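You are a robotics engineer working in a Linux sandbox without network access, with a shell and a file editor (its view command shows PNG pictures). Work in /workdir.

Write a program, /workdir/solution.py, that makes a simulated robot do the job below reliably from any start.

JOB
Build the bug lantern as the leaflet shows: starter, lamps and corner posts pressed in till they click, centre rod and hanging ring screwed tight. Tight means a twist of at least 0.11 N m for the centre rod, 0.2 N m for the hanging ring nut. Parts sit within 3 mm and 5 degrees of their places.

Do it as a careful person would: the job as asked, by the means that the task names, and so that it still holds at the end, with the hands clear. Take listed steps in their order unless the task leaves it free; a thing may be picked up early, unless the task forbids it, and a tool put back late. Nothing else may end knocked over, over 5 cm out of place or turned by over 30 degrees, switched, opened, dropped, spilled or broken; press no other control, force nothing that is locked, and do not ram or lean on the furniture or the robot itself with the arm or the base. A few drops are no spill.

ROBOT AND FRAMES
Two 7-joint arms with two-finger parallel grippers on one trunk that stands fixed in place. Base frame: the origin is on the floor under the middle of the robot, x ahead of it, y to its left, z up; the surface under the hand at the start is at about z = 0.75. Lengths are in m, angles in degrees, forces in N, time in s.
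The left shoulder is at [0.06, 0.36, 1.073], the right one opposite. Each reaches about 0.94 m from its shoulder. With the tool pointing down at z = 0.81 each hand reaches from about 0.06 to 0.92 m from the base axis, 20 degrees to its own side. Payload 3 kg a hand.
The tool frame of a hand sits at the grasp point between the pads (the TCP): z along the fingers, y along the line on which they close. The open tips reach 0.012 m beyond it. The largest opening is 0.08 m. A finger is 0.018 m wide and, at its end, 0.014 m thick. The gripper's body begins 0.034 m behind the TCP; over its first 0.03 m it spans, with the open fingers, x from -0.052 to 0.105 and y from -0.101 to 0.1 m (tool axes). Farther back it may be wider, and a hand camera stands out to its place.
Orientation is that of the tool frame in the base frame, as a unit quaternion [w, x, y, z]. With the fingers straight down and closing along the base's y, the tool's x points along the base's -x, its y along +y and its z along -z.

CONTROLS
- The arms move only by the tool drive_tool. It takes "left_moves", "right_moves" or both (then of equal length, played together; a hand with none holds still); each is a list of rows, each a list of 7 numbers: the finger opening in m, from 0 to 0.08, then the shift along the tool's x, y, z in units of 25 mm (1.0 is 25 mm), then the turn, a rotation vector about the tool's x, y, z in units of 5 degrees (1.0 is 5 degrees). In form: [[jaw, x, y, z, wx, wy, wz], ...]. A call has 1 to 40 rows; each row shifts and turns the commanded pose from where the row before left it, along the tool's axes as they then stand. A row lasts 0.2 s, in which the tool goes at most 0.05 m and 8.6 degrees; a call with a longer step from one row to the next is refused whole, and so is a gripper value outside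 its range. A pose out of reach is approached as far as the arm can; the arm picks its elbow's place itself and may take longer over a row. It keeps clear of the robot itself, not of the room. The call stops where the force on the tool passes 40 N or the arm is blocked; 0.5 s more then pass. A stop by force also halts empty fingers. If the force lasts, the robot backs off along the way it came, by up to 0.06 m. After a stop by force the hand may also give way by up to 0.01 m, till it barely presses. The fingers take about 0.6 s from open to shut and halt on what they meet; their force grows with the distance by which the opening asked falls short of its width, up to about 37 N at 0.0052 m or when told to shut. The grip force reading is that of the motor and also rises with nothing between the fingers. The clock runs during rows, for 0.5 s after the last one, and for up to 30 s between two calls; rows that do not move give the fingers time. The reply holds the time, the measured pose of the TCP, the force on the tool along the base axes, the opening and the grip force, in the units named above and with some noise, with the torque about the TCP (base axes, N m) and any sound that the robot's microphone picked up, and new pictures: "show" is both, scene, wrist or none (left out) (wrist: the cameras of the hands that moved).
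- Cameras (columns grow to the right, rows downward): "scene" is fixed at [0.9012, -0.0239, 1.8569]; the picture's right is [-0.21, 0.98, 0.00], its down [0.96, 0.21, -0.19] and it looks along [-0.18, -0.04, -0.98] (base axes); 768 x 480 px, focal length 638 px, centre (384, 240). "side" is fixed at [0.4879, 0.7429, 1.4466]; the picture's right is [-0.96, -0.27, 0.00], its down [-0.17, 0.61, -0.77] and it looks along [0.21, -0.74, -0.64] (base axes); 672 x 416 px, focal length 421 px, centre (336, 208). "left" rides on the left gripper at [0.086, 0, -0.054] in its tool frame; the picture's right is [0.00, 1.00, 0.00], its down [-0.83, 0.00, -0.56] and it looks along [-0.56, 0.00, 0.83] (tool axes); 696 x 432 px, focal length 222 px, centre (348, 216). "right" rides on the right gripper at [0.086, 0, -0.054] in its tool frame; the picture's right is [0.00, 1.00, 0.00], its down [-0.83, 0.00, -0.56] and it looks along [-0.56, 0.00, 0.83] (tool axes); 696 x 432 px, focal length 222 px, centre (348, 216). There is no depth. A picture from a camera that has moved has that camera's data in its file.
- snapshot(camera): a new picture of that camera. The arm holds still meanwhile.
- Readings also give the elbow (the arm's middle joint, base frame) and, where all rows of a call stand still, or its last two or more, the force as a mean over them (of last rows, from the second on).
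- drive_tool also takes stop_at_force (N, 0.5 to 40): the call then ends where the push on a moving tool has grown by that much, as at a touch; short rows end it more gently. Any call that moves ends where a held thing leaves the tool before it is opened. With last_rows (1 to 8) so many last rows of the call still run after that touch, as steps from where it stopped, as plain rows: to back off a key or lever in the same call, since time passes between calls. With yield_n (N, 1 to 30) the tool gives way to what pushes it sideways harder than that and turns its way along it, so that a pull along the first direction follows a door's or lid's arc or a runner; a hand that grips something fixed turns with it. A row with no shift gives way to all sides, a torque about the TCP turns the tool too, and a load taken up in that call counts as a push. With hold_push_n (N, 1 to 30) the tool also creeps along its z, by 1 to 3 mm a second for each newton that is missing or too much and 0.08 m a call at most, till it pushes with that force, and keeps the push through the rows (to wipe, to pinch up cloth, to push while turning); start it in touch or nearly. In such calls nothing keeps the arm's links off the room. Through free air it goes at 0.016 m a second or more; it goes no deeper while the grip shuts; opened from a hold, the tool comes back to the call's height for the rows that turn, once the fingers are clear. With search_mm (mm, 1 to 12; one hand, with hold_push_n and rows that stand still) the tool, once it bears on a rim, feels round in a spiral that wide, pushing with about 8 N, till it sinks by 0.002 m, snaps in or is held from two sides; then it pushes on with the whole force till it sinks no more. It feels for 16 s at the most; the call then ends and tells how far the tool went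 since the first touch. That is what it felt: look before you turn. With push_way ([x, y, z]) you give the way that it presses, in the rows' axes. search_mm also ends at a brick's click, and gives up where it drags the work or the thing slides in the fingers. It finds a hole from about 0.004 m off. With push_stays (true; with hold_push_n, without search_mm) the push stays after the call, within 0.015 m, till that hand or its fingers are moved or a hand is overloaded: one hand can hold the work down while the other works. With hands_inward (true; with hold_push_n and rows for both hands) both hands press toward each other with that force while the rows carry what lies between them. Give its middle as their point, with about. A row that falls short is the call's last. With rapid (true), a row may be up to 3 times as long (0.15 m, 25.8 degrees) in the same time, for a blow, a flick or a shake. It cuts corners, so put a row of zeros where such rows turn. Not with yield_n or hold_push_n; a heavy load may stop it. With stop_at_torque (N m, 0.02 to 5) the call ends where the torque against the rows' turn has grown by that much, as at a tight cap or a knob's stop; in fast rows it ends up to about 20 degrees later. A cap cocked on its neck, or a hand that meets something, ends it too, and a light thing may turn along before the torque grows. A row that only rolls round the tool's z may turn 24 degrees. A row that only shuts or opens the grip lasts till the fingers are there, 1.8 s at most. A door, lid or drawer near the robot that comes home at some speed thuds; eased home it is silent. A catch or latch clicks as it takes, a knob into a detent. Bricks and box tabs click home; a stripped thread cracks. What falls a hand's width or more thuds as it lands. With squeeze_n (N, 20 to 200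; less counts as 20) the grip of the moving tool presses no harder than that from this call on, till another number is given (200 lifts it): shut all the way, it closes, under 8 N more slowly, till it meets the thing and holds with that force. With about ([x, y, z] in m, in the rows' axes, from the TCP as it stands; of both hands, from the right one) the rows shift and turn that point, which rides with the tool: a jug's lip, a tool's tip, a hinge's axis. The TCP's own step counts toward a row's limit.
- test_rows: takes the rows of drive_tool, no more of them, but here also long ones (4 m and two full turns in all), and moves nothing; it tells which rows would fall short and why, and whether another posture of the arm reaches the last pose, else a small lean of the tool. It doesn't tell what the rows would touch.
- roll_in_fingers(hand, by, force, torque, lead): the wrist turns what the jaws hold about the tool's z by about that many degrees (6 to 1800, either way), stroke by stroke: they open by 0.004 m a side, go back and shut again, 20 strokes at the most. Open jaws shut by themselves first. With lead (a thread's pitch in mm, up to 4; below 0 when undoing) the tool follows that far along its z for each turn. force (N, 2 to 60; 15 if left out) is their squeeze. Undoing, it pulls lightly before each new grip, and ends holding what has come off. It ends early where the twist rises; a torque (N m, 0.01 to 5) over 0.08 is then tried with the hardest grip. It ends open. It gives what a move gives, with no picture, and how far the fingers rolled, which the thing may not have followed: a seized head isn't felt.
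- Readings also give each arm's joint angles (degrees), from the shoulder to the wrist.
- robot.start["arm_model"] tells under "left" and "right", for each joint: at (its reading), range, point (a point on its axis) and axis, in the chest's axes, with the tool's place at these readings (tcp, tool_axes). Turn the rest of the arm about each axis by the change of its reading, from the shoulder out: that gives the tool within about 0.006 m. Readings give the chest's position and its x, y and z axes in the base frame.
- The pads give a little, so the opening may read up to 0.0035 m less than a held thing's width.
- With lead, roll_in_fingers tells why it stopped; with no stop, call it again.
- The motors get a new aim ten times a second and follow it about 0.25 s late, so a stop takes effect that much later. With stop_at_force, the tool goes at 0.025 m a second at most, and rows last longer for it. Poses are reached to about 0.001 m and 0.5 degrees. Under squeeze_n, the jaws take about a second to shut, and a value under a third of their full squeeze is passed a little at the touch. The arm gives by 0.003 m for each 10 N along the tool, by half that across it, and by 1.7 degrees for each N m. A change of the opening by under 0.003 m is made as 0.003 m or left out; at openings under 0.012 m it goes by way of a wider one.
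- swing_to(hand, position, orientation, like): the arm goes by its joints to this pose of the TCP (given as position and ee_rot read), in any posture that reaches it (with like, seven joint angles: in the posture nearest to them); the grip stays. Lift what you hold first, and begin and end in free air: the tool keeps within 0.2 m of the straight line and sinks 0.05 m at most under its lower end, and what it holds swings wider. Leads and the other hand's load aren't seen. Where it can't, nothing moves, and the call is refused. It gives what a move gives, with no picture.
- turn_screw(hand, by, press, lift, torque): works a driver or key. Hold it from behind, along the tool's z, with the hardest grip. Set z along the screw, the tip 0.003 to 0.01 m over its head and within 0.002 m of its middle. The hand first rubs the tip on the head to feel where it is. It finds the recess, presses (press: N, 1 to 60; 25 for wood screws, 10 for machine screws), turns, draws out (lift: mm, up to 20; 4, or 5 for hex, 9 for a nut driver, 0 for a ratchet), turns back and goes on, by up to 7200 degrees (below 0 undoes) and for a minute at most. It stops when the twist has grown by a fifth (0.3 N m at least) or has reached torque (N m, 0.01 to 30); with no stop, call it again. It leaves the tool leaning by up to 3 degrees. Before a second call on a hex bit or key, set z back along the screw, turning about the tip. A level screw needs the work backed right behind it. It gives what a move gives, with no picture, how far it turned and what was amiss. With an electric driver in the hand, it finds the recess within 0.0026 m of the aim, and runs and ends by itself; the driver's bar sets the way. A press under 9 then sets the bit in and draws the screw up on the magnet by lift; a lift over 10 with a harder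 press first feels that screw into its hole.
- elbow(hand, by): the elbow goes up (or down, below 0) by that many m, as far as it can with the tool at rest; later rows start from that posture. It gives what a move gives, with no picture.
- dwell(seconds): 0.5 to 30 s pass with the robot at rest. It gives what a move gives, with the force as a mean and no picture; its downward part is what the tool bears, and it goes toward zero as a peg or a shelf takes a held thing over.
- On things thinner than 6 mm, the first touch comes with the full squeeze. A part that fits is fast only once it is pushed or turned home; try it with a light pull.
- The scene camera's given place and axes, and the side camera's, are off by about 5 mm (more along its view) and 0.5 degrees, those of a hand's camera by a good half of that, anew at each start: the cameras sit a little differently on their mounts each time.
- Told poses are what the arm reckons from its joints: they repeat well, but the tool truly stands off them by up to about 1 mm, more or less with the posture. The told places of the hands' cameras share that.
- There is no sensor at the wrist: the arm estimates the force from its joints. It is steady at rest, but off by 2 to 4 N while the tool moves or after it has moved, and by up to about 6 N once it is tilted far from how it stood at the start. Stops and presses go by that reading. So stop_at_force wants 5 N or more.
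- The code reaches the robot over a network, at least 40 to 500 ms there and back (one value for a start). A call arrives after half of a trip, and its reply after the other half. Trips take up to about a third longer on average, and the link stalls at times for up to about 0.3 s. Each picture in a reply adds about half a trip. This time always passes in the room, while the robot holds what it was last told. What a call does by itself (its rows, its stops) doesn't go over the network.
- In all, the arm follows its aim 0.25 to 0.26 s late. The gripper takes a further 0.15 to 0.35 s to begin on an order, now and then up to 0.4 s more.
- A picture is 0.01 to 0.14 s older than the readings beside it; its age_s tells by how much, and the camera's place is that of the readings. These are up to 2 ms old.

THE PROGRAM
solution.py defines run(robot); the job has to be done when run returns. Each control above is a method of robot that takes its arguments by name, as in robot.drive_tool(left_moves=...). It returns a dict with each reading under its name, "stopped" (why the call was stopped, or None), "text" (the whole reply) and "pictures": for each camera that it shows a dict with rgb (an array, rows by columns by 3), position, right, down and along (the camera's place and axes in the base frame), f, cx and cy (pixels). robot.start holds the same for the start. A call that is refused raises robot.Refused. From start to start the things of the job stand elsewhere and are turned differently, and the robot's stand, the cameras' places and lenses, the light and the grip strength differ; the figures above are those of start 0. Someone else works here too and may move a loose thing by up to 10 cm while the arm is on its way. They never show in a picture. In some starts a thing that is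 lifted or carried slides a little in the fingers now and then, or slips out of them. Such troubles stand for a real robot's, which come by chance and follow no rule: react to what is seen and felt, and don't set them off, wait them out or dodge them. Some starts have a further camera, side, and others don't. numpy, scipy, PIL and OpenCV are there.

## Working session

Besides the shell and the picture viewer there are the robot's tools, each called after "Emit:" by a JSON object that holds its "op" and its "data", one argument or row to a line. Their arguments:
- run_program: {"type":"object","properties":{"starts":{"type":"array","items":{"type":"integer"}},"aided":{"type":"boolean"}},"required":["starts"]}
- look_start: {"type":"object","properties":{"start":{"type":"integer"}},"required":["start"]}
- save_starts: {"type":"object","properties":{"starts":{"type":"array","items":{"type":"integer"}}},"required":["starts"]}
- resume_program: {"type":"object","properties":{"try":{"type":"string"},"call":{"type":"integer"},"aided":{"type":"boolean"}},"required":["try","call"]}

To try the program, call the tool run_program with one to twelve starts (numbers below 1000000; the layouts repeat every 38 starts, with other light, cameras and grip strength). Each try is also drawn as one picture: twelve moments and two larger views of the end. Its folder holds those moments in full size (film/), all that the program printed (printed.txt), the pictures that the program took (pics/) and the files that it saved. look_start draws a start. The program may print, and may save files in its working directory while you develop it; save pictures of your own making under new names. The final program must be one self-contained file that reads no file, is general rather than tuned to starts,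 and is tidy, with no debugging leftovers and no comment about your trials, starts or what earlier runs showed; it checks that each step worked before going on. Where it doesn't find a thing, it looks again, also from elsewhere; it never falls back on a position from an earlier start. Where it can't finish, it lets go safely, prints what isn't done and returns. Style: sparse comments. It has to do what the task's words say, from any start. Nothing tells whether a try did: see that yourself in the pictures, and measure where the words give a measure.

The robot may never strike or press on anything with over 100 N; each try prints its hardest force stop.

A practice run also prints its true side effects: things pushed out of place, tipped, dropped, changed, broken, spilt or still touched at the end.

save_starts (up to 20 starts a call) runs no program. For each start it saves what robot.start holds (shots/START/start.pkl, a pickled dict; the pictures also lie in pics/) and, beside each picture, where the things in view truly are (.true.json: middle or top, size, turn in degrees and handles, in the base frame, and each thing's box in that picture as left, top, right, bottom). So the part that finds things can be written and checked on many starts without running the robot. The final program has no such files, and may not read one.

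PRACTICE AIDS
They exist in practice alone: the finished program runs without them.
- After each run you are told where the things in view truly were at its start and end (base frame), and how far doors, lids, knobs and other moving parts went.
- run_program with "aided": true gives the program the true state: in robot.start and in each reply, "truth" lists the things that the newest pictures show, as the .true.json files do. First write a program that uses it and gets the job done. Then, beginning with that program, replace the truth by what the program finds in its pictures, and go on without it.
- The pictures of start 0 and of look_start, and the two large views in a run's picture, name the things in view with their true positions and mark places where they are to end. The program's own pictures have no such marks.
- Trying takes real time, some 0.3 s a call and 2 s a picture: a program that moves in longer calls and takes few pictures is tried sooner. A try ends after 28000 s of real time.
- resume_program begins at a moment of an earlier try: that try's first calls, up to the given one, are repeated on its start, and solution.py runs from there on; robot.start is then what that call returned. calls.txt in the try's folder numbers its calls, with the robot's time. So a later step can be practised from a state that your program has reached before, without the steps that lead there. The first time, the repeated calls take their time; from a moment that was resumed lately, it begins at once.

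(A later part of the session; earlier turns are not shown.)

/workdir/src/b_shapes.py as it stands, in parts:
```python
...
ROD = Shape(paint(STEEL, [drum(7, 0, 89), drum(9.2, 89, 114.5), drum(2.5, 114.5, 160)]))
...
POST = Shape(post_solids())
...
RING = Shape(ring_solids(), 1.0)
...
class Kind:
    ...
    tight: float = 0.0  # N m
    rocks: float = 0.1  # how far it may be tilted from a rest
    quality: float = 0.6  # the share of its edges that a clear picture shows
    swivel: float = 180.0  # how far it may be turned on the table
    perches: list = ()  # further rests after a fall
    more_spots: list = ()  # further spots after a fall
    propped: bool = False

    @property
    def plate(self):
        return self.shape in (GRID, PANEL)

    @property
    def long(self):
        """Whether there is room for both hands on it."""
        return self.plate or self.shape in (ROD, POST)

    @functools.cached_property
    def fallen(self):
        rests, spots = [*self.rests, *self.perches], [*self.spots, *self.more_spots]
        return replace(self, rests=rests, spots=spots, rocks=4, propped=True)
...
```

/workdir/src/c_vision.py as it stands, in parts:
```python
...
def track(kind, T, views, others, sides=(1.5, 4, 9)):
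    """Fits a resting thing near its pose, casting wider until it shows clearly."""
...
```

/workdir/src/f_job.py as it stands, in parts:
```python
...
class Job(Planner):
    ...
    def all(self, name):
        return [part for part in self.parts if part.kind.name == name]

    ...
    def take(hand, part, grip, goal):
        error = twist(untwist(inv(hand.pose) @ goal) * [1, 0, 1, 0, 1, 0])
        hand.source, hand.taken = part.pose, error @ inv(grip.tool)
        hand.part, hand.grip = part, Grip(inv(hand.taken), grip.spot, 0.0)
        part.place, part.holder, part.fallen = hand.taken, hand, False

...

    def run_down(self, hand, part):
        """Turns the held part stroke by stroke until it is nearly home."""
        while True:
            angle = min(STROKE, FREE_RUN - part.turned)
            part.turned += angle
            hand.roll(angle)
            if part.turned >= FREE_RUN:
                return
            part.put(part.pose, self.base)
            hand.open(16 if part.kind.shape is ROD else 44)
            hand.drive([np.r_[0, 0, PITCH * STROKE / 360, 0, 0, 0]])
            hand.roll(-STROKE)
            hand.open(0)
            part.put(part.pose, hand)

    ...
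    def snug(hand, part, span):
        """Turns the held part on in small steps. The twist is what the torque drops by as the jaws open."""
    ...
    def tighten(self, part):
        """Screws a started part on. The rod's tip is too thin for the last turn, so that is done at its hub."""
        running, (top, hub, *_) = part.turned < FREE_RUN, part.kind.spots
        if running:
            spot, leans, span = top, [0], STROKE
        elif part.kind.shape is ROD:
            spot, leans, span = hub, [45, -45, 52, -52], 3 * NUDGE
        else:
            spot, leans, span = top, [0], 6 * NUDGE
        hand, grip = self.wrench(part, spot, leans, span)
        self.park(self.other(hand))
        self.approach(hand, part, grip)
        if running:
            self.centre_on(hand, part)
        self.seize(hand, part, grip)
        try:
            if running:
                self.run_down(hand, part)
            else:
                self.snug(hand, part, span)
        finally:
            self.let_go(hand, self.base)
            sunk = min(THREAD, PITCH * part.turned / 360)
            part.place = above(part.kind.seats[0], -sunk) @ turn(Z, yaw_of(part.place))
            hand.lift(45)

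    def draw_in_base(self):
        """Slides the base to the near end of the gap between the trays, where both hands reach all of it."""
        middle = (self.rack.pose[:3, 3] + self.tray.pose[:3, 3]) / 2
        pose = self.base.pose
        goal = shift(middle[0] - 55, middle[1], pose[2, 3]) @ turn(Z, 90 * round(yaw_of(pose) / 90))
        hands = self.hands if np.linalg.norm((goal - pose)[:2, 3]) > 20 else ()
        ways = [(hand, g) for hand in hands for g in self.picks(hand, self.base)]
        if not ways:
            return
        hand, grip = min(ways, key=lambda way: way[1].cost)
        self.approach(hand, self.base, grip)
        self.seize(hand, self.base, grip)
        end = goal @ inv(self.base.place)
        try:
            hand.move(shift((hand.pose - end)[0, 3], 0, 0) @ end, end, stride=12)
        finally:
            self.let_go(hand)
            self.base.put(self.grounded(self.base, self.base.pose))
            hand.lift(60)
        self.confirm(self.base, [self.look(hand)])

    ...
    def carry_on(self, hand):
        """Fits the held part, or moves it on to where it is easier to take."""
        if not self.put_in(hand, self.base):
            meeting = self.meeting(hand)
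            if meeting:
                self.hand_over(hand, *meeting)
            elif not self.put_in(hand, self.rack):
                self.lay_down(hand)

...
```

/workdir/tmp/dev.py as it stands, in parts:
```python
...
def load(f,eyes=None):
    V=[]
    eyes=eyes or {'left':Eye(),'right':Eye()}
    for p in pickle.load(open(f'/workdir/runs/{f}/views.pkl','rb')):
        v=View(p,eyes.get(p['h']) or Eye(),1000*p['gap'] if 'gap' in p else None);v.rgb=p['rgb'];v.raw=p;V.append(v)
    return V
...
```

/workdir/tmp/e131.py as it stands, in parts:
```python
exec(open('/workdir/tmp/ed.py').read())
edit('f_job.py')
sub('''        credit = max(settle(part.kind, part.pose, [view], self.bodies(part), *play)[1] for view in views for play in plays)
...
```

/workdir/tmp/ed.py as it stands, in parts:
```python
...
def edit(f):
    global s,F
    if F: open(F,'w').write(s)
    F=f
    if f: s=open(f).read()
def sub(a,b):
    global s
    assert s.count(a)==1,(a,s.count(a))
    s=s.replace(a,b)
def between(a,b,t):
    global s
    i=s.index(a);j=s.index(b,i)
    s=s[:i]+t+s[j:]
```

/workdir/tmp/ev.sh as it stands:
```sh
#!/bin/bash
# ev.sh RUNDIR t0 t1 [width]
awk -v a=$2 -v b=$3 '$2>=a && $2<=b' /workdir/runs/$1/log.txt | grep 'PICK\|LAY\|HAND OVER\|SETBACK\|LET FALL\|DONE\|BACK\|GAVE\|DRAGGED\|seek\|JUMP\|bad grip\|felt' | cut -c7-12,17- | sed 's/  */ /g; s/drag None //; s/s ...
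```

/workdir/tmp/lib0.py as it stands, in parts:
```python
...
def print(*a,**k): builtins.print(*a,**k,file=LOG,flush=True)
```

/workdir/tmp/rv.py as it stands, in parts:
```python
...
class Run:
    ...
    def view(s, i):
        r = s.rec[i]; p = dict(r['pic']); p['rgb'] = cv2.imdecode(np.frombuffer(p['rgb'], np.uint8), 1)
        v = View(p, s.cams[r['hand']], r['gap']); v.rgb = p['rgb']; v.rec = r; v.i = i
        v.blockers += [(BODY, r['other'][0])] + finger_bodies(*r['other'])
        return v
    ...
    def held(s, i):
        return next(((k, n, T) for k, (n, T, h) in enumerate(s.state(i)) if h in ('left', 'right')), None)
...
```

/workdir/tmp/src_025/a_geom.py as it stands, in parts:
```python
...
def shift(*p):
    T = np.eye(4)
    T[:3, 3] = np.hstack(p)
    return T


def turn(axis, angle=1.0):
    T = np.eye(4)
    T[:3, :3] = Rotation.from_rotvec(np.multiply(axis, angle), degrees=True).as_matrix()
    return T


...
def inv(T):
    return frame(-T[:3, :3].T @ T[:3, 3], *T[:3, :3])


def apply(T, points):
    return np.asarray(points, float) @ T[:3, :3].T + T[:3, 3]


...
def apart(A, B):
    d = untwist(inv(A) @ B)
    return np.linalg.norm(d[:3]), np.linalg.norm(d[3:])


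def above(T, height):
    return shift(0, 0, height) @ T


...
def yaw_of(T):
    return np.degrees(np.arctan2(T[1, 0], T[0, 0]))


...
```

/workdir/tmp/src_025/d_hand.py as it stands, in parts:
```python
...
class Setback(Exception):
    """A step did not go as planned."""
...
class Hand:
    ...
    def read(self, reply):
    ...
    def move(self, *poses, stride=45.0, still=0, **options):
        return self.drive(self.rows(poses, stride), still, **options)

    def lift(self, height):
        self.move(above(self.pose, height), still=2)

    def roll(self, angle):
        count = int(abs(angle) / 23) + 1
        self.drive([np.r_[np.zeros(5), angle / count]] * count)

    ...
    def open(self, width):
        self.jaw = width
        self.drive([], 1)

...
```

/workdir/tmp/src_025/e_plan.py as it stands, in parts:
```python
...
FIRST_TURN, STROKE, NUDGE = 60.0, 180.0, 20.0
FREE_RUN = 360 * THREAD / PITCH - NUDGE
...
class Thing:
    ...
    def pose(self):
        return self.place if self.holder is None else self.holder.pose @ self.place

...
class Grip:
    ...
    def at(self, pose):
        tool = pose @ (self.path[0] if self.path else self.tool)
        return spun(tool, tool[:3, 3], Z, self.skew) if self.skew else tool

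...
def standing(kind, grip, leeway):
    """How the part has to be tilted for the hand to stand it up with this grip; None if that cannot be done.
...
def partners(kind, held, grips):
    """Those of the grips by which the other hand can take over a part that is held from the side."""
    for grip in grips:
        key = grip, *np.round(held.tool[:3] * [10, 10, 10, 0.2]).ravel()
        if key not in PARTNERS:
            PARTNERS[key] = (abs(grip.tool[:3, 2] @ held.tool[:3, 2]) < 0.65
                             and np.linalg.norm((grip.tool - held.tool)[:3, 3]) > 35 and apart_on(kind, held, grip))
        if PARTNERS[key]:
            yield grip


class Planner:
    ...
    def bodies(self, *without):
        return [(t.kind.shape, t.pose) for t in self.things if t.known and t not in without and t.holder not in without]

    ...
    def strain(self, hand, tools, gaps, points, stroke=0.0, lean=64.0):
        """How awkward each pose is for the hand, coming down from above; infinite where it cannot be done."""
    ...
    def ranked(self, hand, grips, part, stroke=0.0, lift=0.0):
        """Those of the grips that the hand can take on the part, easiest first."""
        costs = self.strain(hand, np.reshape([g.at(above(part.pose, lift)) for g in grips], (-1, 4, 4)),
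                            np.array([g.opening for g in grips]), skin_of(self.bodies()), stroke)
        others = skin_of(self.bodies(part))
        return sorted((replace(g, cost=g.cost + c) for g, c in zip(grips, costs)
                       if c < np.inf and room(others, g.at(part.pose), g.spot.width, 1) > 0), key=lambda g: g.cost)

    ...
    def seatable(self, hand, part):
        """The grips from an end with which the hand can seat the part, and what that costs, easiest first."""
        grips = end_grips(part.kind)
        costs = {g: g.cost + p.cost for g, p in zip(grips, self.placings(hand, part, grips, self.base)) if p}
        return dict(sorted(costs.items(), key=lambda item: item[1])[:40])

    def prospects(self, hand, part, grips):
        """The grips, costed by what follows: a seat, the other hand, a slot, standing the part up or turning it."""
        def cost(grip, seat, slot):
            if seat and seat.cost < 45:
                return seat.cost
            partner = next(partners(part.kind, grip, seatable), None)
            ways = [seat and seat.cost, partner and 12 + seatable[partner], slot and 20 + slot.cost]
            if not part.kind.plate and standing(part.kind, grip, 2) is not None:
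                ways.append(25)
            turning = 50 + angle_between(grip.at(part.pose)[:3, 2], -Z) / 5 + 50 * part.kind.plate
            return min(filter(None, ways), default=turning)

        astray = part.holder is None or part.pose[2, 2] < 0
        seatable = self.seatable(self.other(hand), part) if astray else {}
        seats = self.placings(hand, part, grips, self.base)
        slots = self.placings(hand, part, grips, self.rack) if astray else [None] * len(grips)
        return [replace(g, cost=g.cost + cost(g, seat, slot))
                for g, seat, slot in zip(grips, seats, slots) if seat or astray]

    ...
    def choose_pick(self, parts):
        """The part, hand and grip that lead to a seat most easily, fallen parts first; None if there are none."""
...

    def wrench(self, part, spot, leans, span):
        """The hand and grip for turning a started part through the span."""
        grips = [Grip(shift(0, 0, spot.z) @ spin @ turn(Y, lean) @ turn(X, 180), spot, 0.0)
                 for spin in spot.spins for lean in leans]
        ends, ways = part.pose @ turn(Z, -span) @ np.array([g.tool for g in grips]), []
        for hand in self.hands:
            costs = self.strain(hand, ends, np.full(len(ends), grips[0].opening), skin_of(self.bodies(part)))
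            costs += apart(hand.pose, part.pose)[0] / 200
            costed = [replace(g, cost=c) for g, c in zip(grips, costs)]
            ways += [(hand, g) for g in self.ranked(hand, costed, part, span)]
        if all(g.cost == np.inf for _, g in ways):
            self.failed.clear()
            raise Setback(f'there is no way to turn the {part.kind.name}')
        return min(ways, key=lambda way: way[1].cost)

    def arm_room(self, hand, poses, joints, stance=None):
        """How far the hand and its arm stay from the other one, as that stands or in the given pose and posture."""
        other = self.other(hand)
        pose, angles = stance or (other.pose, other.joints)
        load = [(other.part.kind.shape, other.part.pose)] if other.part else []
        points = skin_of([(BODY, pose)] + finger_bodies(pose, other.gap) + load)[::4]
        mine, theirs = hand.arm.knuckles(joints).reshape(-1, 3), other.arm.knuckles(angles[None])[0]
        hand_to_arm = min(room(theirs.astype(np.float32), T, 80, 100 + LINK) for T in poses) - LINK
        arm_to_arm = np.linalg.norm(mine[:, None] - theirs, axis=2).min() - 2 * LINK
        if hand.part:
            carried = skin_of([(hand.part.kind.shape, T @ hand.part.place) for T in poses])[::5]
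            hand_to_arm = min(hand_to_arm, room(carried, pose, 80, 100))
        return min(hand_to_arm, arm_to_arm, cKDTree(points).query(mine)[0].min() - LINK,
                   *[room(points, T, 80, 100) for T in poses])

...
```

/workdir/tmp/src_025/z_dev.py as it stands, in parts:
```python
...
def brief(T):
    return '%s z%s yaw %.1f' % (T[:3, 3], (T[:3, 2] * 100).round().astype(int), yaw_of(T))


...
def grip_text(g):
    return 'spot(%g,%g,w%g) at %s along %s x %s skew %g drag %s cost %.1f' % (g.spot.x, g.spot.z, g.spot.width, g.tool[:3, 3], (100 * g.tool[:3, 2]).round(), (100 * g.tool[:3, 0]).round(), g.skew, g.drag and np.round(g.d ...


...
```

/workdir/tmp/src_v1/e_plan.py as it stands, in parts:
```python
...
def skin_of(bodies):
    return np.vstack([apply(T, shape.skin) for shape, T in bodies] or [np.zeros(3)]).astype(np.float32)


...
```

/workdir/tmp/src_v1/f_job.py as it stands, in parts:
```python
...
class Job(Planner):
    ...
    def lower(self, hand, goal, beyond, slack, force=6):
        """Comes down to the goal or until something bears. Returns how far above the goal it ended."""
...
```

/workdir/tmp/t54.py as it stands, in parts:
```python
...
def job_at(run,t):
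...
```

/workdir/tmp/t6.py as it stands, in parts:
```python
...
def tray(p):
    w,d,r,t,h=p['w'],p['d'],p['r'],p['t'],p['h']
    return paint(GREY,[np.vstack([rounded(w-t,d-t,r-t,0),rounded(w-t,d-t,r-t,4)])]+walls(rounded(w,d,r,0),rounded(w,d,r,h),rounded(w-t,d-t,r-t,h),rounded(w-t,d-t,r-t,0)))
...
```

```bash
cd /workdir; cat tmp/t124.py; cat tmp/drop5.py; cat src/y_drop.py; grep -n "long" src/[a-f]*.py | grep -v along; tmp/ev.sh 025_start1018 1080 1330 200 | head -30
```

```text
exec(open('t54.py').read().split("if __name__")[0])
np.set_printoptions(precision=1)
run='025_start1018'
for t in (1240,1345,1380,1575):
    R,i,J=job_at(run,t)
    p=J.all('hanging ring')[0]; p.holder=None
    print(t,p.pose[:3,3],100*p.pose[:3,2],100*p.pose[:3,0],'floor',J.floor(p,p.pose),'tray',apply(inv(J.tray.pose),p.pose[:3,3]))
    h=J.hands[1]
    for g in J.reaches(p):
        st=standing(p.kind,g,2)
        T=g.at(p.pose)
        ang=angle_between(g.tool[:3,2],-Z)
        if ang<125 and g.spot.z==11 and g.cost<.1: print('   ',g.spot.z,'grip angle %.0f lean %.0f'%(ang,angle_between(T[:3,2],-Z)),g.tool[:3,3],'head',np.round(headroom(T,g.opening),1),'stand',st is not None,standing(p.kind,g,7) is not None,[round(x.cost,1) for x in J.ranked(h,[g],p)])
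exec(open('/workdir/src/y_drop.py').read())
CAP = 1000


def topple(job, hand, rng):
    part, side = hand.part, rng.choice([-1, -1, 1])
    hand.move(above(hand.pose, 22))
    hand.move(shift(rng.uniform(-6, 6), side * rng.uniform(0, 6), rng.uniform(0, 8)) @ spun(hand.pose, hand.pose[:3, 3] - 100 * Z, X, -side * rng.uniform(6, 14)) @ turn(rng.normal(size=3) * [0, 2, 2]))
    rows = hand.scaled(hand.rows([above(hand.pose, 8), above(hand.pose, 50), above(hand.pose, 90)], 49))
    for row in list(rows.values())[0]:
        row[0] = 0.03
    hand.read(job.robot.drive_tool(**rows))
    note('LET FALL', part.kind.name)


def run(robot):
    global LOG, DUMP, SPY
    LOG, DUMP = open('log.txt', 'w'), None
    n = which_start(robot)
    SPY = Spy(robot)
    job = Job(SPY)
    rng = np.random.default_rng(n + 5000)

    def fall(name, k):
        job.persist(lambda: job.advance(name), lambda: any(h.part for h in job.hands), 4)
        hand, = [h for h in job.hands if h.part]
        part = hand.part
        if abs(hand.source[2, 2]) < 0.999:
            return
        topple(job, hand, rng)
        part.put(part.pose)
        hand.part, part.fallen = None, True
        job.require(part)
        hand.drive([], 1)
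        save_state(job, f'24_{n}_{name.split()[-1]}{k}')
        note('TRUTH', [(t['centre'], t['tilt']) for t in SPY.truth if t['name'] == name and t['tilt'] > 5], part.holder and 'in slot')
    try:
        job.persist(job.survey, setbacks=6)
        job.persist(job.draw_in_base)
        job.persist(lambda: job.tune(job.hands[0]))
        for name in ('wire grid', 'guard panel'):
            for k in range(STEPS[name]):
                todo = [p for p in job.all(name) if not p.done]
                try:
                    if todo and all(p.holder for p in todo) and (k > 0 or (n + len(todo) // 2) % 2):
                        fall(name, k)
                    if todo:
                        job.persist(lambda: job.advance(name), lambda: any(p.holder is job.base for p in todo), 4)
                except (Setback, robot.Refused) as e:
                    note('GAVE UP', name, e)
                    job.withdraw()
                    for p in job.all(name):
                        p.done = p.done or p.holder is None
                    job.shaken = False
        job.withdraw()
        note('FINISHED')
    except Exception:
        note('CRASH', traceback.format_exc())

# ================================================================ practice: parts are let fall on purpose
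def which_start(robot):
    for n in range(40):
        d = pickle.load(open(f'/workdir/shots/{n}/start.pkl', 'rb'))
        if all(np.allclose(d[k], robot.start[k], atol=2e-4) for k in ('left_position', 'right_position')) and np.allclose(d['pictures']['scene']['position'], robot.start['pictures']['scene']['position'], atol=1e-4):
            return n


def save_state(job, tag):
    holders = job.things + job.hands
    start = {k: v for k, v in job.robot.start.items() if k in ('arm_model', 'chest position', 'chest axes')}
    pickle.dump(dict(start=start, things=[(t.place, t.holder and holders.index(t.holder), t.done, t.turned, t.fallen) for t in job.things], middle=job.middle, call=SPY.n,
                     cams=[(h.camera.mount, h.camera.wood, h.jaw) for h in job.hands]), open(f'/workdir/tmp/states/{tag}.pkl', 'wb'))
    note('STATE', tag, 'call', SPY.n)


def load_job(robot, tag):
    global LOG, DUMP, SPY
    LOG, DUMP = open('log.txt', 'w'), open('views.pkl', 'wb')
    S = pickle.load(open(f'/workdir/tmp/states/{tag}.pkl', 'rb'))
    SPY = Spy(robot)
    SPY.start = {**S['start'], **robot.start}
    job = Job(SPY)
    holders = job.things + job.hands
    for t, (t.place, h, t.done, t.turned, t.fallen) in zip(job.things, S['things']):
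        t.holder = None if h is None else holders[h]
    for h, (h.camera.mount, h.camera.wood, h.jaw) in zip(job.hands, S['cams']):
        pass
    job.middle = S['middle']
    return job


def let_fall(job, hand, rng):
    part, poses = hand.part, [above(hand.pose, 44), above(hand.pose, 88)]
    side, spin = rng.normal(size=2) * 9, rng.normal(size=3) * [1.5, 3, 2]
    for k in range(3):
        poses.append(shift(side, 22) @ poses[-1] @ turn(spin))
    rows = hand.scaled(hand.rows(poses, 49))
    for row in list(rows.values())[0][rng.integers(1, 3):]:
        row[0] = min(0.08, hand.gap / 1000 + 0.03)
    hand.read(job.robot.drive_tool(**rows))
    hand.open(0)
    note('LET FALL', part.kind.name)
src/a_geom.py:108:def oblong(w, d, z):
src/a_geom.py:123:    return walls(*[oblong(w - inset, d - inset, z) for inset, z in chamfered(wall, z0, z1)])
src/b_shapes.py:86:    return paint(GREEN, [np.vstack([oblong(84, 84, 0), oblong(84, 84, 8.3), oblong(12, 12, 22)])] + boss)
src/b_shapes.py:175:    def long(self):
src/e_plan.py:164:    return [replace(g, tool=S @ g.tool) for g in grips for S in ends] if kind.long else []
 1105 DONE guard panel
 1105 PICK guard panel left spot(37,100,w3) at [37 0 100] along [0 0 -100] x [-100 0 -0] cost 6.5 lean 0 [-9 34 0 104 0 42 -9]
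 1132 DONE guard panel
 1132 PICK roof left spot(0,36,w27.6) at [0 0 36] along [0 0 -100] x [-100 0 -0] cost 5.0 lean 0 [37 65 0 57 0 58 42]
 1164 DONE roof
 1164 PICK hanging ring right spot(0,11,w24) at [-8.2 0.2 11.1] along [71 -2 -71] x [-71 2 -71] cost 29.8 lean 45 [-29 53 45 111 70 4 50]
 1193 seek hanging ring 1.19 [770.6 -144.8 766.1] z[-57 -80 -19] yaw -7.4 
 1193 SETBACK: the hanging ring had moved
 1196 PICK hanging ring right spot(0,11,w24) at [-4.4 1.6 10.1] along [91 -32 26] x [-24 9 97] cost 53.9 lean 4 [17 58 -1 73 -2 52 -36]
 1213 LAY hanging ring [667.9 -214.1 768.5] z[13 -98 -16] yaw 30.7
 1235 seek hanging ring 1.19 [670.1 -216.9 768.3] z[10 -96 -25] yaw 42.3 
 1235 PICK hanging ring right spot(0,11,w24) at [-3.6 1.3 9.9] along [91 -33 26] x [-24 9 97] cost 53.1 lean 1 [11 40 1 109 1 31 -85]
 1250 LAY hanging ring [666.4 -174.2 771.3] z[70 -63 -32] yaw 101.4
 1274 seek hanging ring 1.25 [666.3 -175.3 769.6] z[72 -64 -27] yaw 95.7 
 1274 PICK hanging ring right spot(0,11,w24) at [-4.1 0.9 9.8] along [95 -20 26] x [25 -5 -97] cost 52.9 lean 1 [16 42 1 105 1 34 57]
 1292 LAY hanging ring [649.9 -229 770.1] z[90 -34 -28] yaw 127.3
 1311 seek hanging ring 1.24 [652.2 -231.2 769.9] z[90 -32 -31] yaw 141.2 
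 1311 PICK hanging ring right spot(0,11,w24) at [-4.2 0.5 9.7] along [96 -12 26] x [26 -3 -97] cost 53.3 lean 2 [11 39 1 109 1 34 30]
 1322 LAY hanging ring [685.6 -172.4 770.1] z[91 31 -28] yaw 165.7
```

```bash
cd /workdir/src; cat > /tmp/e.py <<'EOF'
exec(open('/workdir/tmp/ed.py').read())
edit('b_shapes.py')
sub('''    @property
    def long(self):
        """Whether there is room for both hands on it."""
        return self.plate or self.shape in (ROD, POST)
''','''    @property
    def long(self):
        """Whether there is ample room for both hands on it."""
        return self.plate or self.shape in (ROD, POST)
''')
edit('e_plan.py')
sub("""for g in grips for S in ends] if kind.long else []""","""for g in grips for S in ends] if kind.long or kind.shape is RING else []""")
sub("""np.linalg.norm((grip.tool - held.tool)[:3, 3]) > 35 and""","""np.linalg.norm((grip.tool - held.tool)[:3, 3]) > 32 and""")
sub("""partner and 12 + seatable[partner], slot""","""partner and passing + seatable[partner], slot""")
sub("""        astray = part.holder is None or part.pose[2, 2] < 0
""","""        astray, passing = part.holder is None or part.pose[2, 2] < 0, 12 if part.kind.long else 30
""")
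between("    def wrench(self, part, spot, leans, span):","    def arm_room",'''    def wrench(self, part, spot, leans, spans):
        """The hand and grip for turning a started part, and through which of the spans; the first is best."""
        grips = [Grip(shift(0, 0, spot.z) @ spin @ turn(Y, lean) @ turn(X, 180), spot, 0.0)
                 for spin in spot.spins for lean in leans]
        ways = []
        for hand, span in itertools.product(self.hands, spans):
            ends = part.pose @ turn(Z, -span) @ np.array([g.tool for g in grips])
            costs = self.strain(hand, ends, np.full(len(ends), grips[0].opening), skin_of(self.bodies(part)))
            costs += apart(hand.pose, part.pose)[0] / 200 + 3 * spans.index(span)
            costed = [replace(g, cost=c) for g, c in zip(grips, costs)]
            ways += [(hand, g, span) for g in self.ranked(hand, costed, part, span)]
        if all(g.cost == np.inf for _, g, _ in ways):
            self.failed.clear()
            raise Setback(f'there is no way to turn the {part.kind.name}')
        return min(ways, key=lambda way: way[1].cost)

''')
edit('f_job.py')
sub('''    def run_down(self, hand, part):
        """Turns the held part stroke by stroke until it is nearly home."""
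        while True:
            angle = min(STROKE, FREE_RUN - part.turned)
            part.turned += angle
            hand.roll(angle)
            if part.turned >= FREE_RUN:
''','''    def run_down(self, hand, part, span):
        """Turns the held part stroke by stroke until it is nearly home. A short stroke is made only once."""
        while True:
            angle = min(span, FREE_RUN - part.turned)
            part.turned += angle
            hand.roll(angle)
            if part.turned >= FREE_RUN or span < STROKE:
''')
sub('''            spot, leans, span = top, [0], STROKE
''','''            spot, leans, spans = top, [0], [STROKE, FIRST_TURN]
''')
sub("spot, leans, span = hub, [45, -45, 52, -52], 3 * NUDGE","spot, leans, spans = hub, [45, -45, 52, -52], [3 * NUDGE]")
sub("spot, leans, span = top, [0], 6 * NUDGE","spot, leans, spans = top, [0], [6 * NUDGE]")
sub("hand, grip = self.wrench(part, spot, leans, span)","hand, grip, span = self.wrench(part, spot, leans, spans)")
sub("""        if running:
            self.centre_on""","""        if span == STROKE:
            self.centre_on""")
sub("""            if running:
                self.run_down(hand, part)
            else:
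                self.snug(hand, part, span)
""","""            (self.run_down if running else self.snug)(hand, part, span)
""")
sub('''"""Slides the base to the near end''','''"""Moves the base to the near end''')
sub("""            hand.move(shift((hand.pose - end)[0, 3], 0, 0) @ end, end, stride=12)
""","""            hand.lift(7)
            hand.move(shift((hand.pose - end)[0, 3], 0, 7) @ end, above(end, 7), stride=12, still=2)
            hand.lower(end, 1, 2)
""")
sub("""            meeting = self.meeting(hand)
""","""            kind = hand.part.kind
            meeting = (kind.long or standing(kind, hand.grip, 7) is None) and self.meeting(hand)
""")
edit(None)
EOF
python3 /tmp/e.py; cd ..; tmp/build.sh; cd tmp; cat > t125.py <<'EOF'
exec(open('t54.py').read().split("if __name__")[0])
np.set_printoptions(precision=1)
import time
run='025_start1018'
for t in (1196,1240,1345,1380,1575):
    R,i,J=job_at(run,t)
    p=J.all('hanging ring')[0]; p.holder=None
    t0=time.time()
    part,h,g=J.choose_pick([p])
    print(t,p.pose[:3,3],100*p.pose[:3,2],h.name,grip_text(g),'%.1fs'%(time.time()-t0))
    J.take(h,p,g,g.at(p.pose)); h.pose=g.at(p.place) if False else h.pose
    h.grip=g; h.taken=p.place=inv(g.tool)
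    m=J.meeting(h)
    print('   standing',standing(p.kind,g,7) is not None,'meeting',m and (grip_text(m[0]),brief(m[1])))
R,i,J=job_at('025_start1017',1064)
p=J.all('hanging ring')[0]
for a in range(0,180,20):
    p.place=p.place@turn(Z,20)
    h,g,span=J.wrench(p,p.kind.spots[0],[0],[STROKE,FIRST_TURN]); print(a,h.name,span,round(g.cost,1),end='; ')
EOF
OMP_NUM_THREADS=1 python3 t125.py
```

```text
2448 solution.pyTraceback (most recent call last):
  File "/workdir/tmp/t125.py", line 10, in <module>
    print(t,p.pose[:3,3],100*p.pose[:3,2],h.name,grip_text(g),'%.1fs'%(time.time()-t0))
                                                 ^^^^^^^^^
NameError: name 'grip_text' is not defined
```

```bash
cd /workdir/tmp; cat rv.py | head -30; sed -i "s/^import time/import time\ndef grip_text(g): return 'spot %g at %s along %s x %s cost %.1f'%(g.spot.z,g.tool[:3,3],(100*g.tool[:3,2]).round(),(100*g.tool[:3,0]).round(),g.cost)\ndef brief(T): return '%s z%s'%(T[:3,3],100*T[:3,2])/" t125.py; OMP_NUM_THREADS=1 python3 t125.py
```

```text
exec(open('/workdir/tmp/dev.py').read())
import os
TRUE_NAMES = {'base': 'bug lantern base', 'roof': 'lantern roof', 'starter': 'lamp starter', 'lamp': 'violet lamp'}
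class Run:
    def __init__(s, name):
        s.f = open(f'/workdir/runs/{name}/views.pkl', 'rb'); s.rec = []; s.name = name
        while True:
            try: s.rec.append(pickle.load(s.f))
            except Exception: break
        s.cams = {h: Camera() for h in ('left', 'right')}
        for r in s.rec: s.cams[r['hand']].mount, s.cams[r['hand']].wood = r['mount'], r['wood']
    def __len__(s): return len(s.rec)
    def view(s, i):
        r = s.rec[i]; p = dict(r['pic']); p['rgb'] = cv2.imdecode(np.frombuffer(p['rgb'], np.uint8), 1)
        v = View(p, s.cams[r['hand']], r['gap']); v.rgb = p['rgb']; v.rec = r; v.i = i
        v.blockers += [(BODY, r['other'][0])] + finger_bodies(*r['other'])
        return v
    def state(s, i): return s.rec[i]['state']
    def bodies(s, i, skip=()): return [(KINDS[n].shape, T) for k, (n, T, h) in enumerate(s.state(i)) if T is not None and k not in skip]
    def held(s, i):
        return next(((k, n, T) for k, (n, T, h) in enumerate(s.state(i)) if h in ('left', 'right')), None)
    def truth(s, i, name, near=None):
        ts = [t for t in s.rec[i]['truth'] or [] if t['name'] == TRUE_NAMES.get(name, name)]
        if not ts: return None
        return ts[0] if near is None else min(ts, key=lambda t: np.linalg.norm(1000*np.array(t['centre']) - near))
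def raw(v, size=(696, 432)): return (255*(v.rgb[:, :, ::-1]/255.)**0.75).astype(np.uint8)
1196 [ 699.  -214.6  765.8] [-57.2 -82.    0.7] right spot 11 at [-8.2  0.2 11.1] along [ 71.  -2. -71.] x [-71.   2. -71.] cost 29.6 0.2s
   standing True meeting None
1240 [ 667.9 -214.1  768.5] [ 12.9 -97.9 -15.6] right spot 11 at [-6.6  2.4  9.9] along [ 66. -24. -71.] x [-66.  24. -71.] cost 33.8 0.2s
   standing True meeting None
1345 [ 686.3 -173.7  771. ] [ 89.8  31.  -31.2] right spot 11 at [-4.3  0.4  9.6] along [ 96. -10.  26.] x [ 26.  -3. -97.] cost 36.2 0.2s
   standing False meeting ('spot 45 at [ 0.  0. 45.] along [   0.   -0. -100.] x [  0. 100.   0.] cost 3.6', '[ 688.6  -18.4 1061.7] z[-33.5  71.9  60.9]')
1380 [650.1 -95.8 769.7] [ 88.6 -39.6 -24.2] right spot 11 at [-4.1  0.  10. ] along [97. -0. 26.] x [ 26.  -0. -97.] cost 36.2 0.2s
   standing False meeting ('spot 45 at [ 0.  0. 45.] along [   0.   -0. -100.] x [  0. 100.   0.] cost 3.6', '[ 688.7  -18.6 1061.6] z[-33.5  71.9  60.9]')
1575 [ 741.7 -154.4  769.7] [-96.9   5.3 -24.2] right spot 11 at [-4.1  0.  10. ] along [97. -0. 26.] x [ 26.  -0. -97.] cost 36.5 0.2s
   standing False meeting ('spot 45 at [ 0.  0. 45.] along [   0.   -0. -100.] x [  0. 100.   0.] cost 3.6', '[ 688.7  -18.6 1061.6] z[-33.5  71.9  60.9]')
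0 left 180.0 5.0; 20 left 180.0 3.3; 40 left 180.0 3.2; 60 left 180.0 3.2; 80 left 180.0 3.2; 100 left 180.0 3.2; 120 left 180.0 4.4; 140 left 180.0 5.3; 160 left 60.0 6.2; 
```

```bash
cd /workdir; tmp/ev.sh 025_start1012 380 900 200 | grep -v "seek" | head -40; awk '$2>=440 && $2<=475' runs/025_start1012/log.txt | cut -c1-220 | head -30
```

```text
 396 DONE starter
 396 PICK lamp right spot(0,12,w32) at [-8.1 0 11.7] along [100 0 -0] x [0 0 100] cost 55.0 lean 2 [-4 56 0 78 0 44 -8]
 418 SETBACK: the lamp lies otherwise than it seemed to
 421 PICK lamp right spot(0,12,w32) at [-10.9 0 11.6] along [87 0 -50] x [-50 0 -87] cost 66.5 lean 32 [-11 53 8 99 5 -4 -197]
 456 bad grip 0 34.5
 483 SETBACK: the jaws missed the lamp
 489 PICK lamp right spot(0,12,w32) at [-14 0 11.5] along [97 0 -26] x [26 0 97] cost 61.1 lean 17 [-6 51 2 92 2 20 -10]
 510 SETBACK: the lamp lies otherwise than it seemed to
 513 PICK lamp right spot(0,78,w8) at [-23.5 0.9 77.2] along [71 -71 2] x [-71 -71 -2] drag [-4 -17 0] cost 67.6 lean 45 [-27 56 16 82 32 64 51]
 543 DRAGGED [-4 -17 0] 
 564 PICK lamp right spot(0,91,w27) at [-9.8 0 90.7] along [80 0 -60] x [-60 0 -80] cost 33.4 lean 39 [-22 49 16 119 0 -24 -199]
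 592 bad grip 39.0 38.4
 619 SETBACK: the jaws missed the lamp
 624 PICK lamp right spot(0,76,w27) at [-9.2 0 75.7] along [80 0 -60] x [-60 0 -80] cost 33.6 lean 39 [-22 50 16 116 2 -22 -200]
 647 bad grip 39.0 38.699999999999996
 674 SETBACK: the jaws missed the lamp
 679 PICK lamp right spot(0,76,w27) at [-9.2 0 75.7] along [80 0 -60] x [-60 0 -80] skew -18 cost 38.9 lean 39 [11 50 -19 116 -6 -22 -155]
 702 bad grip 40.2 39.9
 730 SETBACK: the jaws missed the lamp
 735 PICK lamp right spot(0,76,w27) at [-13.2 0 75.5] along [80 0 -60] x [-60 0 -80] skew 18 cost 40.4 lean 39 [-40 54 28 113 -28 -13 -200]
 759 bad grip 40.2 39.9
 786 SETBACK: the jaws missed the lamp
 791 PICK lamp right spot(0,76,w27) at [-9.1 0 75.7] along [71 0 -71] x [-71 0 -71] skew 18 cost 42.0 lean 47 [-43 59 29 113 -33 -22 -200]
 815 bad grip 40.2 39.9
 843 SETBACK: the jaws missed the lamp
 848 PICK lamp right spot(0,61,w27) at [-12.6 0 60.6] along [71 0 -71] x [-71 0 -71] skew 18 cost 43.9 lean 47 [-43 60 30 110 -33 -20 -200]
 872 bad grip 40.2 39.9
 900 SETBACK: the jaws missed the lamp
 1021   444   68     #192 r drive 34  [ 795.7 -413.3  824.1] q [ -26   48   18   99  -46    4 -156] F [-0.4, 1.7, 0.5] T [-0.16, 0.1, -0.18] gap 80.1/0  {'right_mean force': [0.03, 1.49, 0.31], 'stops so far': '1, the ha
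 1023   444   68   view 33 right
 1023   444   68   refit lamp 1.24 [ 807.9 -412.9  758.3] z[-100   -6   -3] yaw 4.0 
 1024   444   68     #194 test every row is in reach
 1026   447   68     #195 r drive 1  [ 795.7 -413.2  824.2] q [ -26   48   18   99  -46    4 -155] F [-0.3, 1.6, 0.6] T [-0.16, 0.11, -0.17] gap 44.1/0  {'right_mean force': [-0.35, 1.69, 0.55], 'stops so far': '1, the h
 1028   448   68     #196 r drive 1  [ 795.7 -413.2  813.6] q [ -25   50   17   99  -46    4 -155] F [-2.0, 1.5, 0.7] T [-0.12, -0.02, -0.04] gap 44.1/0  {'stops so far': '1, the hardest at 40 N'}
 1032   450   68     #197 r drive 1 {'stop_at_force': 8} [ 796.  -413.9  769.1] q [ -21   55   13   95  -48    0 -153] F [-0.6, 0.8, 1.3] T [-0.06, 0.0, -0.05] gap 43.8/0  {'stops so far': '1, the hardest at 40 N'}
 1054   456   68     #198 r drive 1  [ 796.3 -413.8  769.4] q [ -21   55   13   95  -47    0 -152] F [0.1, 2.0, 0.0] T [-0.01, -0.03, -0.51] gap 34.5/42  {'right_mean force': [-0.57, 2.0, 0.19], 'stops so far': '1, the h
 1054   456   68 bad grip 0 34.5
 1058   457   68     #199 r drive 1  [ 796.3 -413.8  769.4] q [ -22   55   14   95  -47    0 -153] F [-1.3, 2.5, -1.1] T [-0.1, -0.1, -0.18] gap 44.4/0  {'right_mean force': [-0.9, 2.43, -0.44], 'stops so far': '1, the h
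 1061   459   68     #200 r drive 4  [ 796.3 -414.1  824. ] q [ -24   48   18  100  -42    4 -158] F [0.1, 0.3, 0.8] T [0.01, 0.24, -0.09] gap 44.4/0  {'right_mean force': [-0.01, 1.12, 0.22], 'stops so far': '1, the har
 1074   467   68     #201 r drive 37  [ 766.9 -482.2  990. ] q [-11  34   1  81  -1  64  -9] F [0.5, 1.7, -0.6] T [-0.05, 0.13, -0.08] gap 80.1/0  {'right_mean force': [0.32, 1.8, -0.32], 'stops so far': '1, the hardest 
 1076   467   68   view 34 right
 1080   470   68     #203 r drive 8  [ 784.9 -343.5  990.6] q [-1 36  4 78 -2 65  2] F [0.3, 1.8, -0.2] T [-0.15, 0.02, -0.08] gap 80.1/0  {'right_mean force': [0.27, 2.08, -0.44], 'stops so far': '1, the hardest at 40 N
 1082   470   68   view 35 right
 1089   475   68     #205 r drive 19  [ 786.1 -392.6  990.3] q [-15  38  17  77 -11  67 -87] F [0.7, 2.9, 0.0] T [-0.25, 0.19, -0.07] gap 80.1/0  {'right_mean force': [0.52, 2.62, -0.03], 'stops so far': '1, the hardest 
 1090   475   68   view 36 right
```

```bash
cd /workdir; awk '$2>=564 && $2<=594' runs/025_start1012/log.txt | cut -c1-200 | head -14; tmp/ev.sh 025_start1012 900 1010 200 | head; cd tmp; cat > t126.py <<'EOF'
exec(open('t54.py').read().split("if __name__")[0])
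np.set_printoptions(precision=1)
R,i,J=job_at('025_start1012',590)
p=[p for p in J.all('lamp') if p.pose[1,3]<-350][0]
print(i,R.rec[i]['t'],p.pose[:3,3],100*p.pose[:3,2],'tray',J.tray.pose[:3,3],yaw_of(J.tray.pose))
V=[R.view(k) for k in range(i-2,i+1)]
for v in V:
    T,c=track(J.tray.kind,J.tray.pose,[v],J.bodies(J.tray)); print(v.rec['t'],T[:3,3],round(yaw_of(T),1),round(c,2))
    T,c=track(p.kind,p.pose,[v],J.bodies(p)); print('  lamp',T[:3,3],100*T[:3,2],round(c,2))
print(apply(inv(J.tray.pose),apply(p.pose,[[0,0,0],[0,0,76],[0,0,91]])))
EOF
OMP_NUM_THREADS=1 python3 t126.py; python3 - <<'EOF'
import json,glob
f=glob.glob('/workdir/shots/24/pics/*scene*.true.json')[0]
for t in json.load(open(f)) if isinstance(json.load(open(f)),list) else json.load(open(f)).get('things',[]):
    if 'tray' in t['name'] or 'lamp' in t['name']: print({k:t[k] for k in t if k!='box'})
EOF
```

```text
 1268   564  103     #228 r drive 34  [ 779.6 -450.6  990.5] q [-2 36 -8 78  5 66 80] F [-1.4, 1.4, -1.5] T [-0.1, 0.01, 0.0] gap 80.1/0  {'right_mean force': [-1.31, 1.57, -1.02], 'stops so far': '1,
 1270   564  103   view 43 right
 1272   564  105   seek lamp 1.32 [ 803.1 -430.8  758.1] z[-100   -4   -2] yaw 25.2 
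 1272   564  105   refit lamp 1.33 [ 803.  -430.8  758.1] z[-100   -4   -2] yaw 27.5 
 1274   564  106 PICK lamp right spot(0,91,w27) at [-9.8 -0.  90.7] along [ 80.   0. -60.] x [-60.   0. -80.] skew 0 drag None cost 33.4 lean 39 [ -22.   49.   16.  119.    0.  -24. -199.]
 1293   578  107     #230 r drive 40  [ 755.2 -445.6  976.9] q [-36  26  30 111  -9  22 -94] F [-1.5, 2.8, 0.8] T [-0.14, -0.09, -0.17] gap 80.1/0  {'stops so far': '1, the hardest at 40 N'}
 1303   584  107     #231 r drive 26  [ 713.2 -435.1  821.8] q [  -4   41  -12  118  -44  -24 -146] F [0.3, 1.8, 0.6] T [-0.08, 0.23, -0.23] gap 80.1/0  {'right_mean force': [0.3, 1.68, 0.27], 'stops 
 1304   584  107   view 44 right
 1304   584  107   refit lamp 1.20 [ 802.3 -431.   759.6] z[-100   -4   -5] yaw -14.2 
 1305   584  107     #233 test every row is in reach
 1308   586  107     #234 r drive 1  [ 713.1 -435.2  821.8] q [  -4   41  -12  118  -44  -24 -146] F [0.1, 1.8, 0.6] T [-0.09, 0.21, -0.23] gap 38.7/0  {'right_mean force': [0.21, 1.73, 0.61], 'stops 
 1310   588  107     #235 r drive 1  [ 711.9 -434.3  811.6] q [  -4   42  -13  118  -43  -24 -146] F [0.4, 0.9, 0.9] T [0.03, 0.17, -0.1] gap 38.7/0  {'stops so far': '1, the hardest at 40 N'}
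 1315   590  107     #236 r drive 2 {'stop_at_force': 8} [ 711.2 -434.6  775.8] q [  -1   48  -15  115  -40  -28 -147] F [0.1, 0.5, 0.9] T [0.17, 0.13, 0.06] gap 38.7/0 stopped in row 2 (right hand): 
 1318   592  107     #237 r drive 1 {'stop_at_force': 8} [ 711.  -434.7  775.6] q [  -1   48  -15  115  -40  -28 -147] F [0.8, 2.9, 3.1] T [-0.03, 0.2, -0.25] gap 38.4/0 stopped in row 1 (right hand):
 900 seek lamp 1.32 [803 -430.6 757.8] z[-100 -5 -2] yaw 1.4 
 900 SETBACK: the jaws missed the lamp
 905 PICK lamp right spot(0,76,w27) at [-9.1 0 75.7] along [71 0 -71] x [-71 0 -71] skew 30 cost 44.5 lean 47 [-49 60 49 105 73 0 45]
 918 bad grip 45.0 45.0
 945 seek lamp 1.31 [803.1 -430.7 757.9] z[-100 -4 -2] yaw 0.5 
 945 SETBACK: the jaws missed the lamp
 950 PICK lamp right spot(0,76,w27) at [-13.2 0 75.5] along [80 0 -60] x [-60 0 -80] skew 30 cost 45.4 lean 39 [-36 50 34 107 63 5 67]
 966 LAY lamp [665.4 -340.2 754 ] z[0 0 100] yaw 140.0
44 583.7 [ 803.  -430.8  759.8] [-99.8  -4.5  -3.5] tray [ 709.8 -232.2  749.7] -0.03330488212803411
556.5 [ 705.1 -237.2  749.7] 1.4 0.98
  lamp [ 803.  -431.1  759.8] [-99.8  -4.4  -3.5] 1.38
564.5 [ 704.5 -237.9  749.4] 2.4 1.11
  lamp [ 803.3 -430.5  759.8] [-99.8  -4.5  -3.5] 1.33
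583.7 [ 704.3 -238.   749.2] 2.3 1.02
  lamp [ 802.5 -430.9  759.5] [-99.8  -4.4  -3.5] 1.2
[[  93.3 -198.6    9.2]
 [  17.4 -202.     6.7]
 [   2.5 -202.7    6.2]]
{'name': 'violet lamp', 'centre': [0.756, -0.415, 0.758], 'size': [0.018, 0.032, 0.105], 'yaw': -177.0, 'tilt': 92, 'foot_top_z': [0.747, 0.769]}
{'name': 'violet lamp', 'centre': [0.915, -0.233, 0.758], 'size': [0.018, 0.032, 0.105], 'yaw': -72.0, 'tilt': 92, 'foot_top_z': [0.747, 0.769]}
{'name': 'lamp starter', 'centre': [0.62, -0.355, 0.771], 'size': [0.021, 0.021, 0.034], 'yaw': 0.0, 'tilt': 0, 'foot_top_z': [0.754, 0.788]}
```

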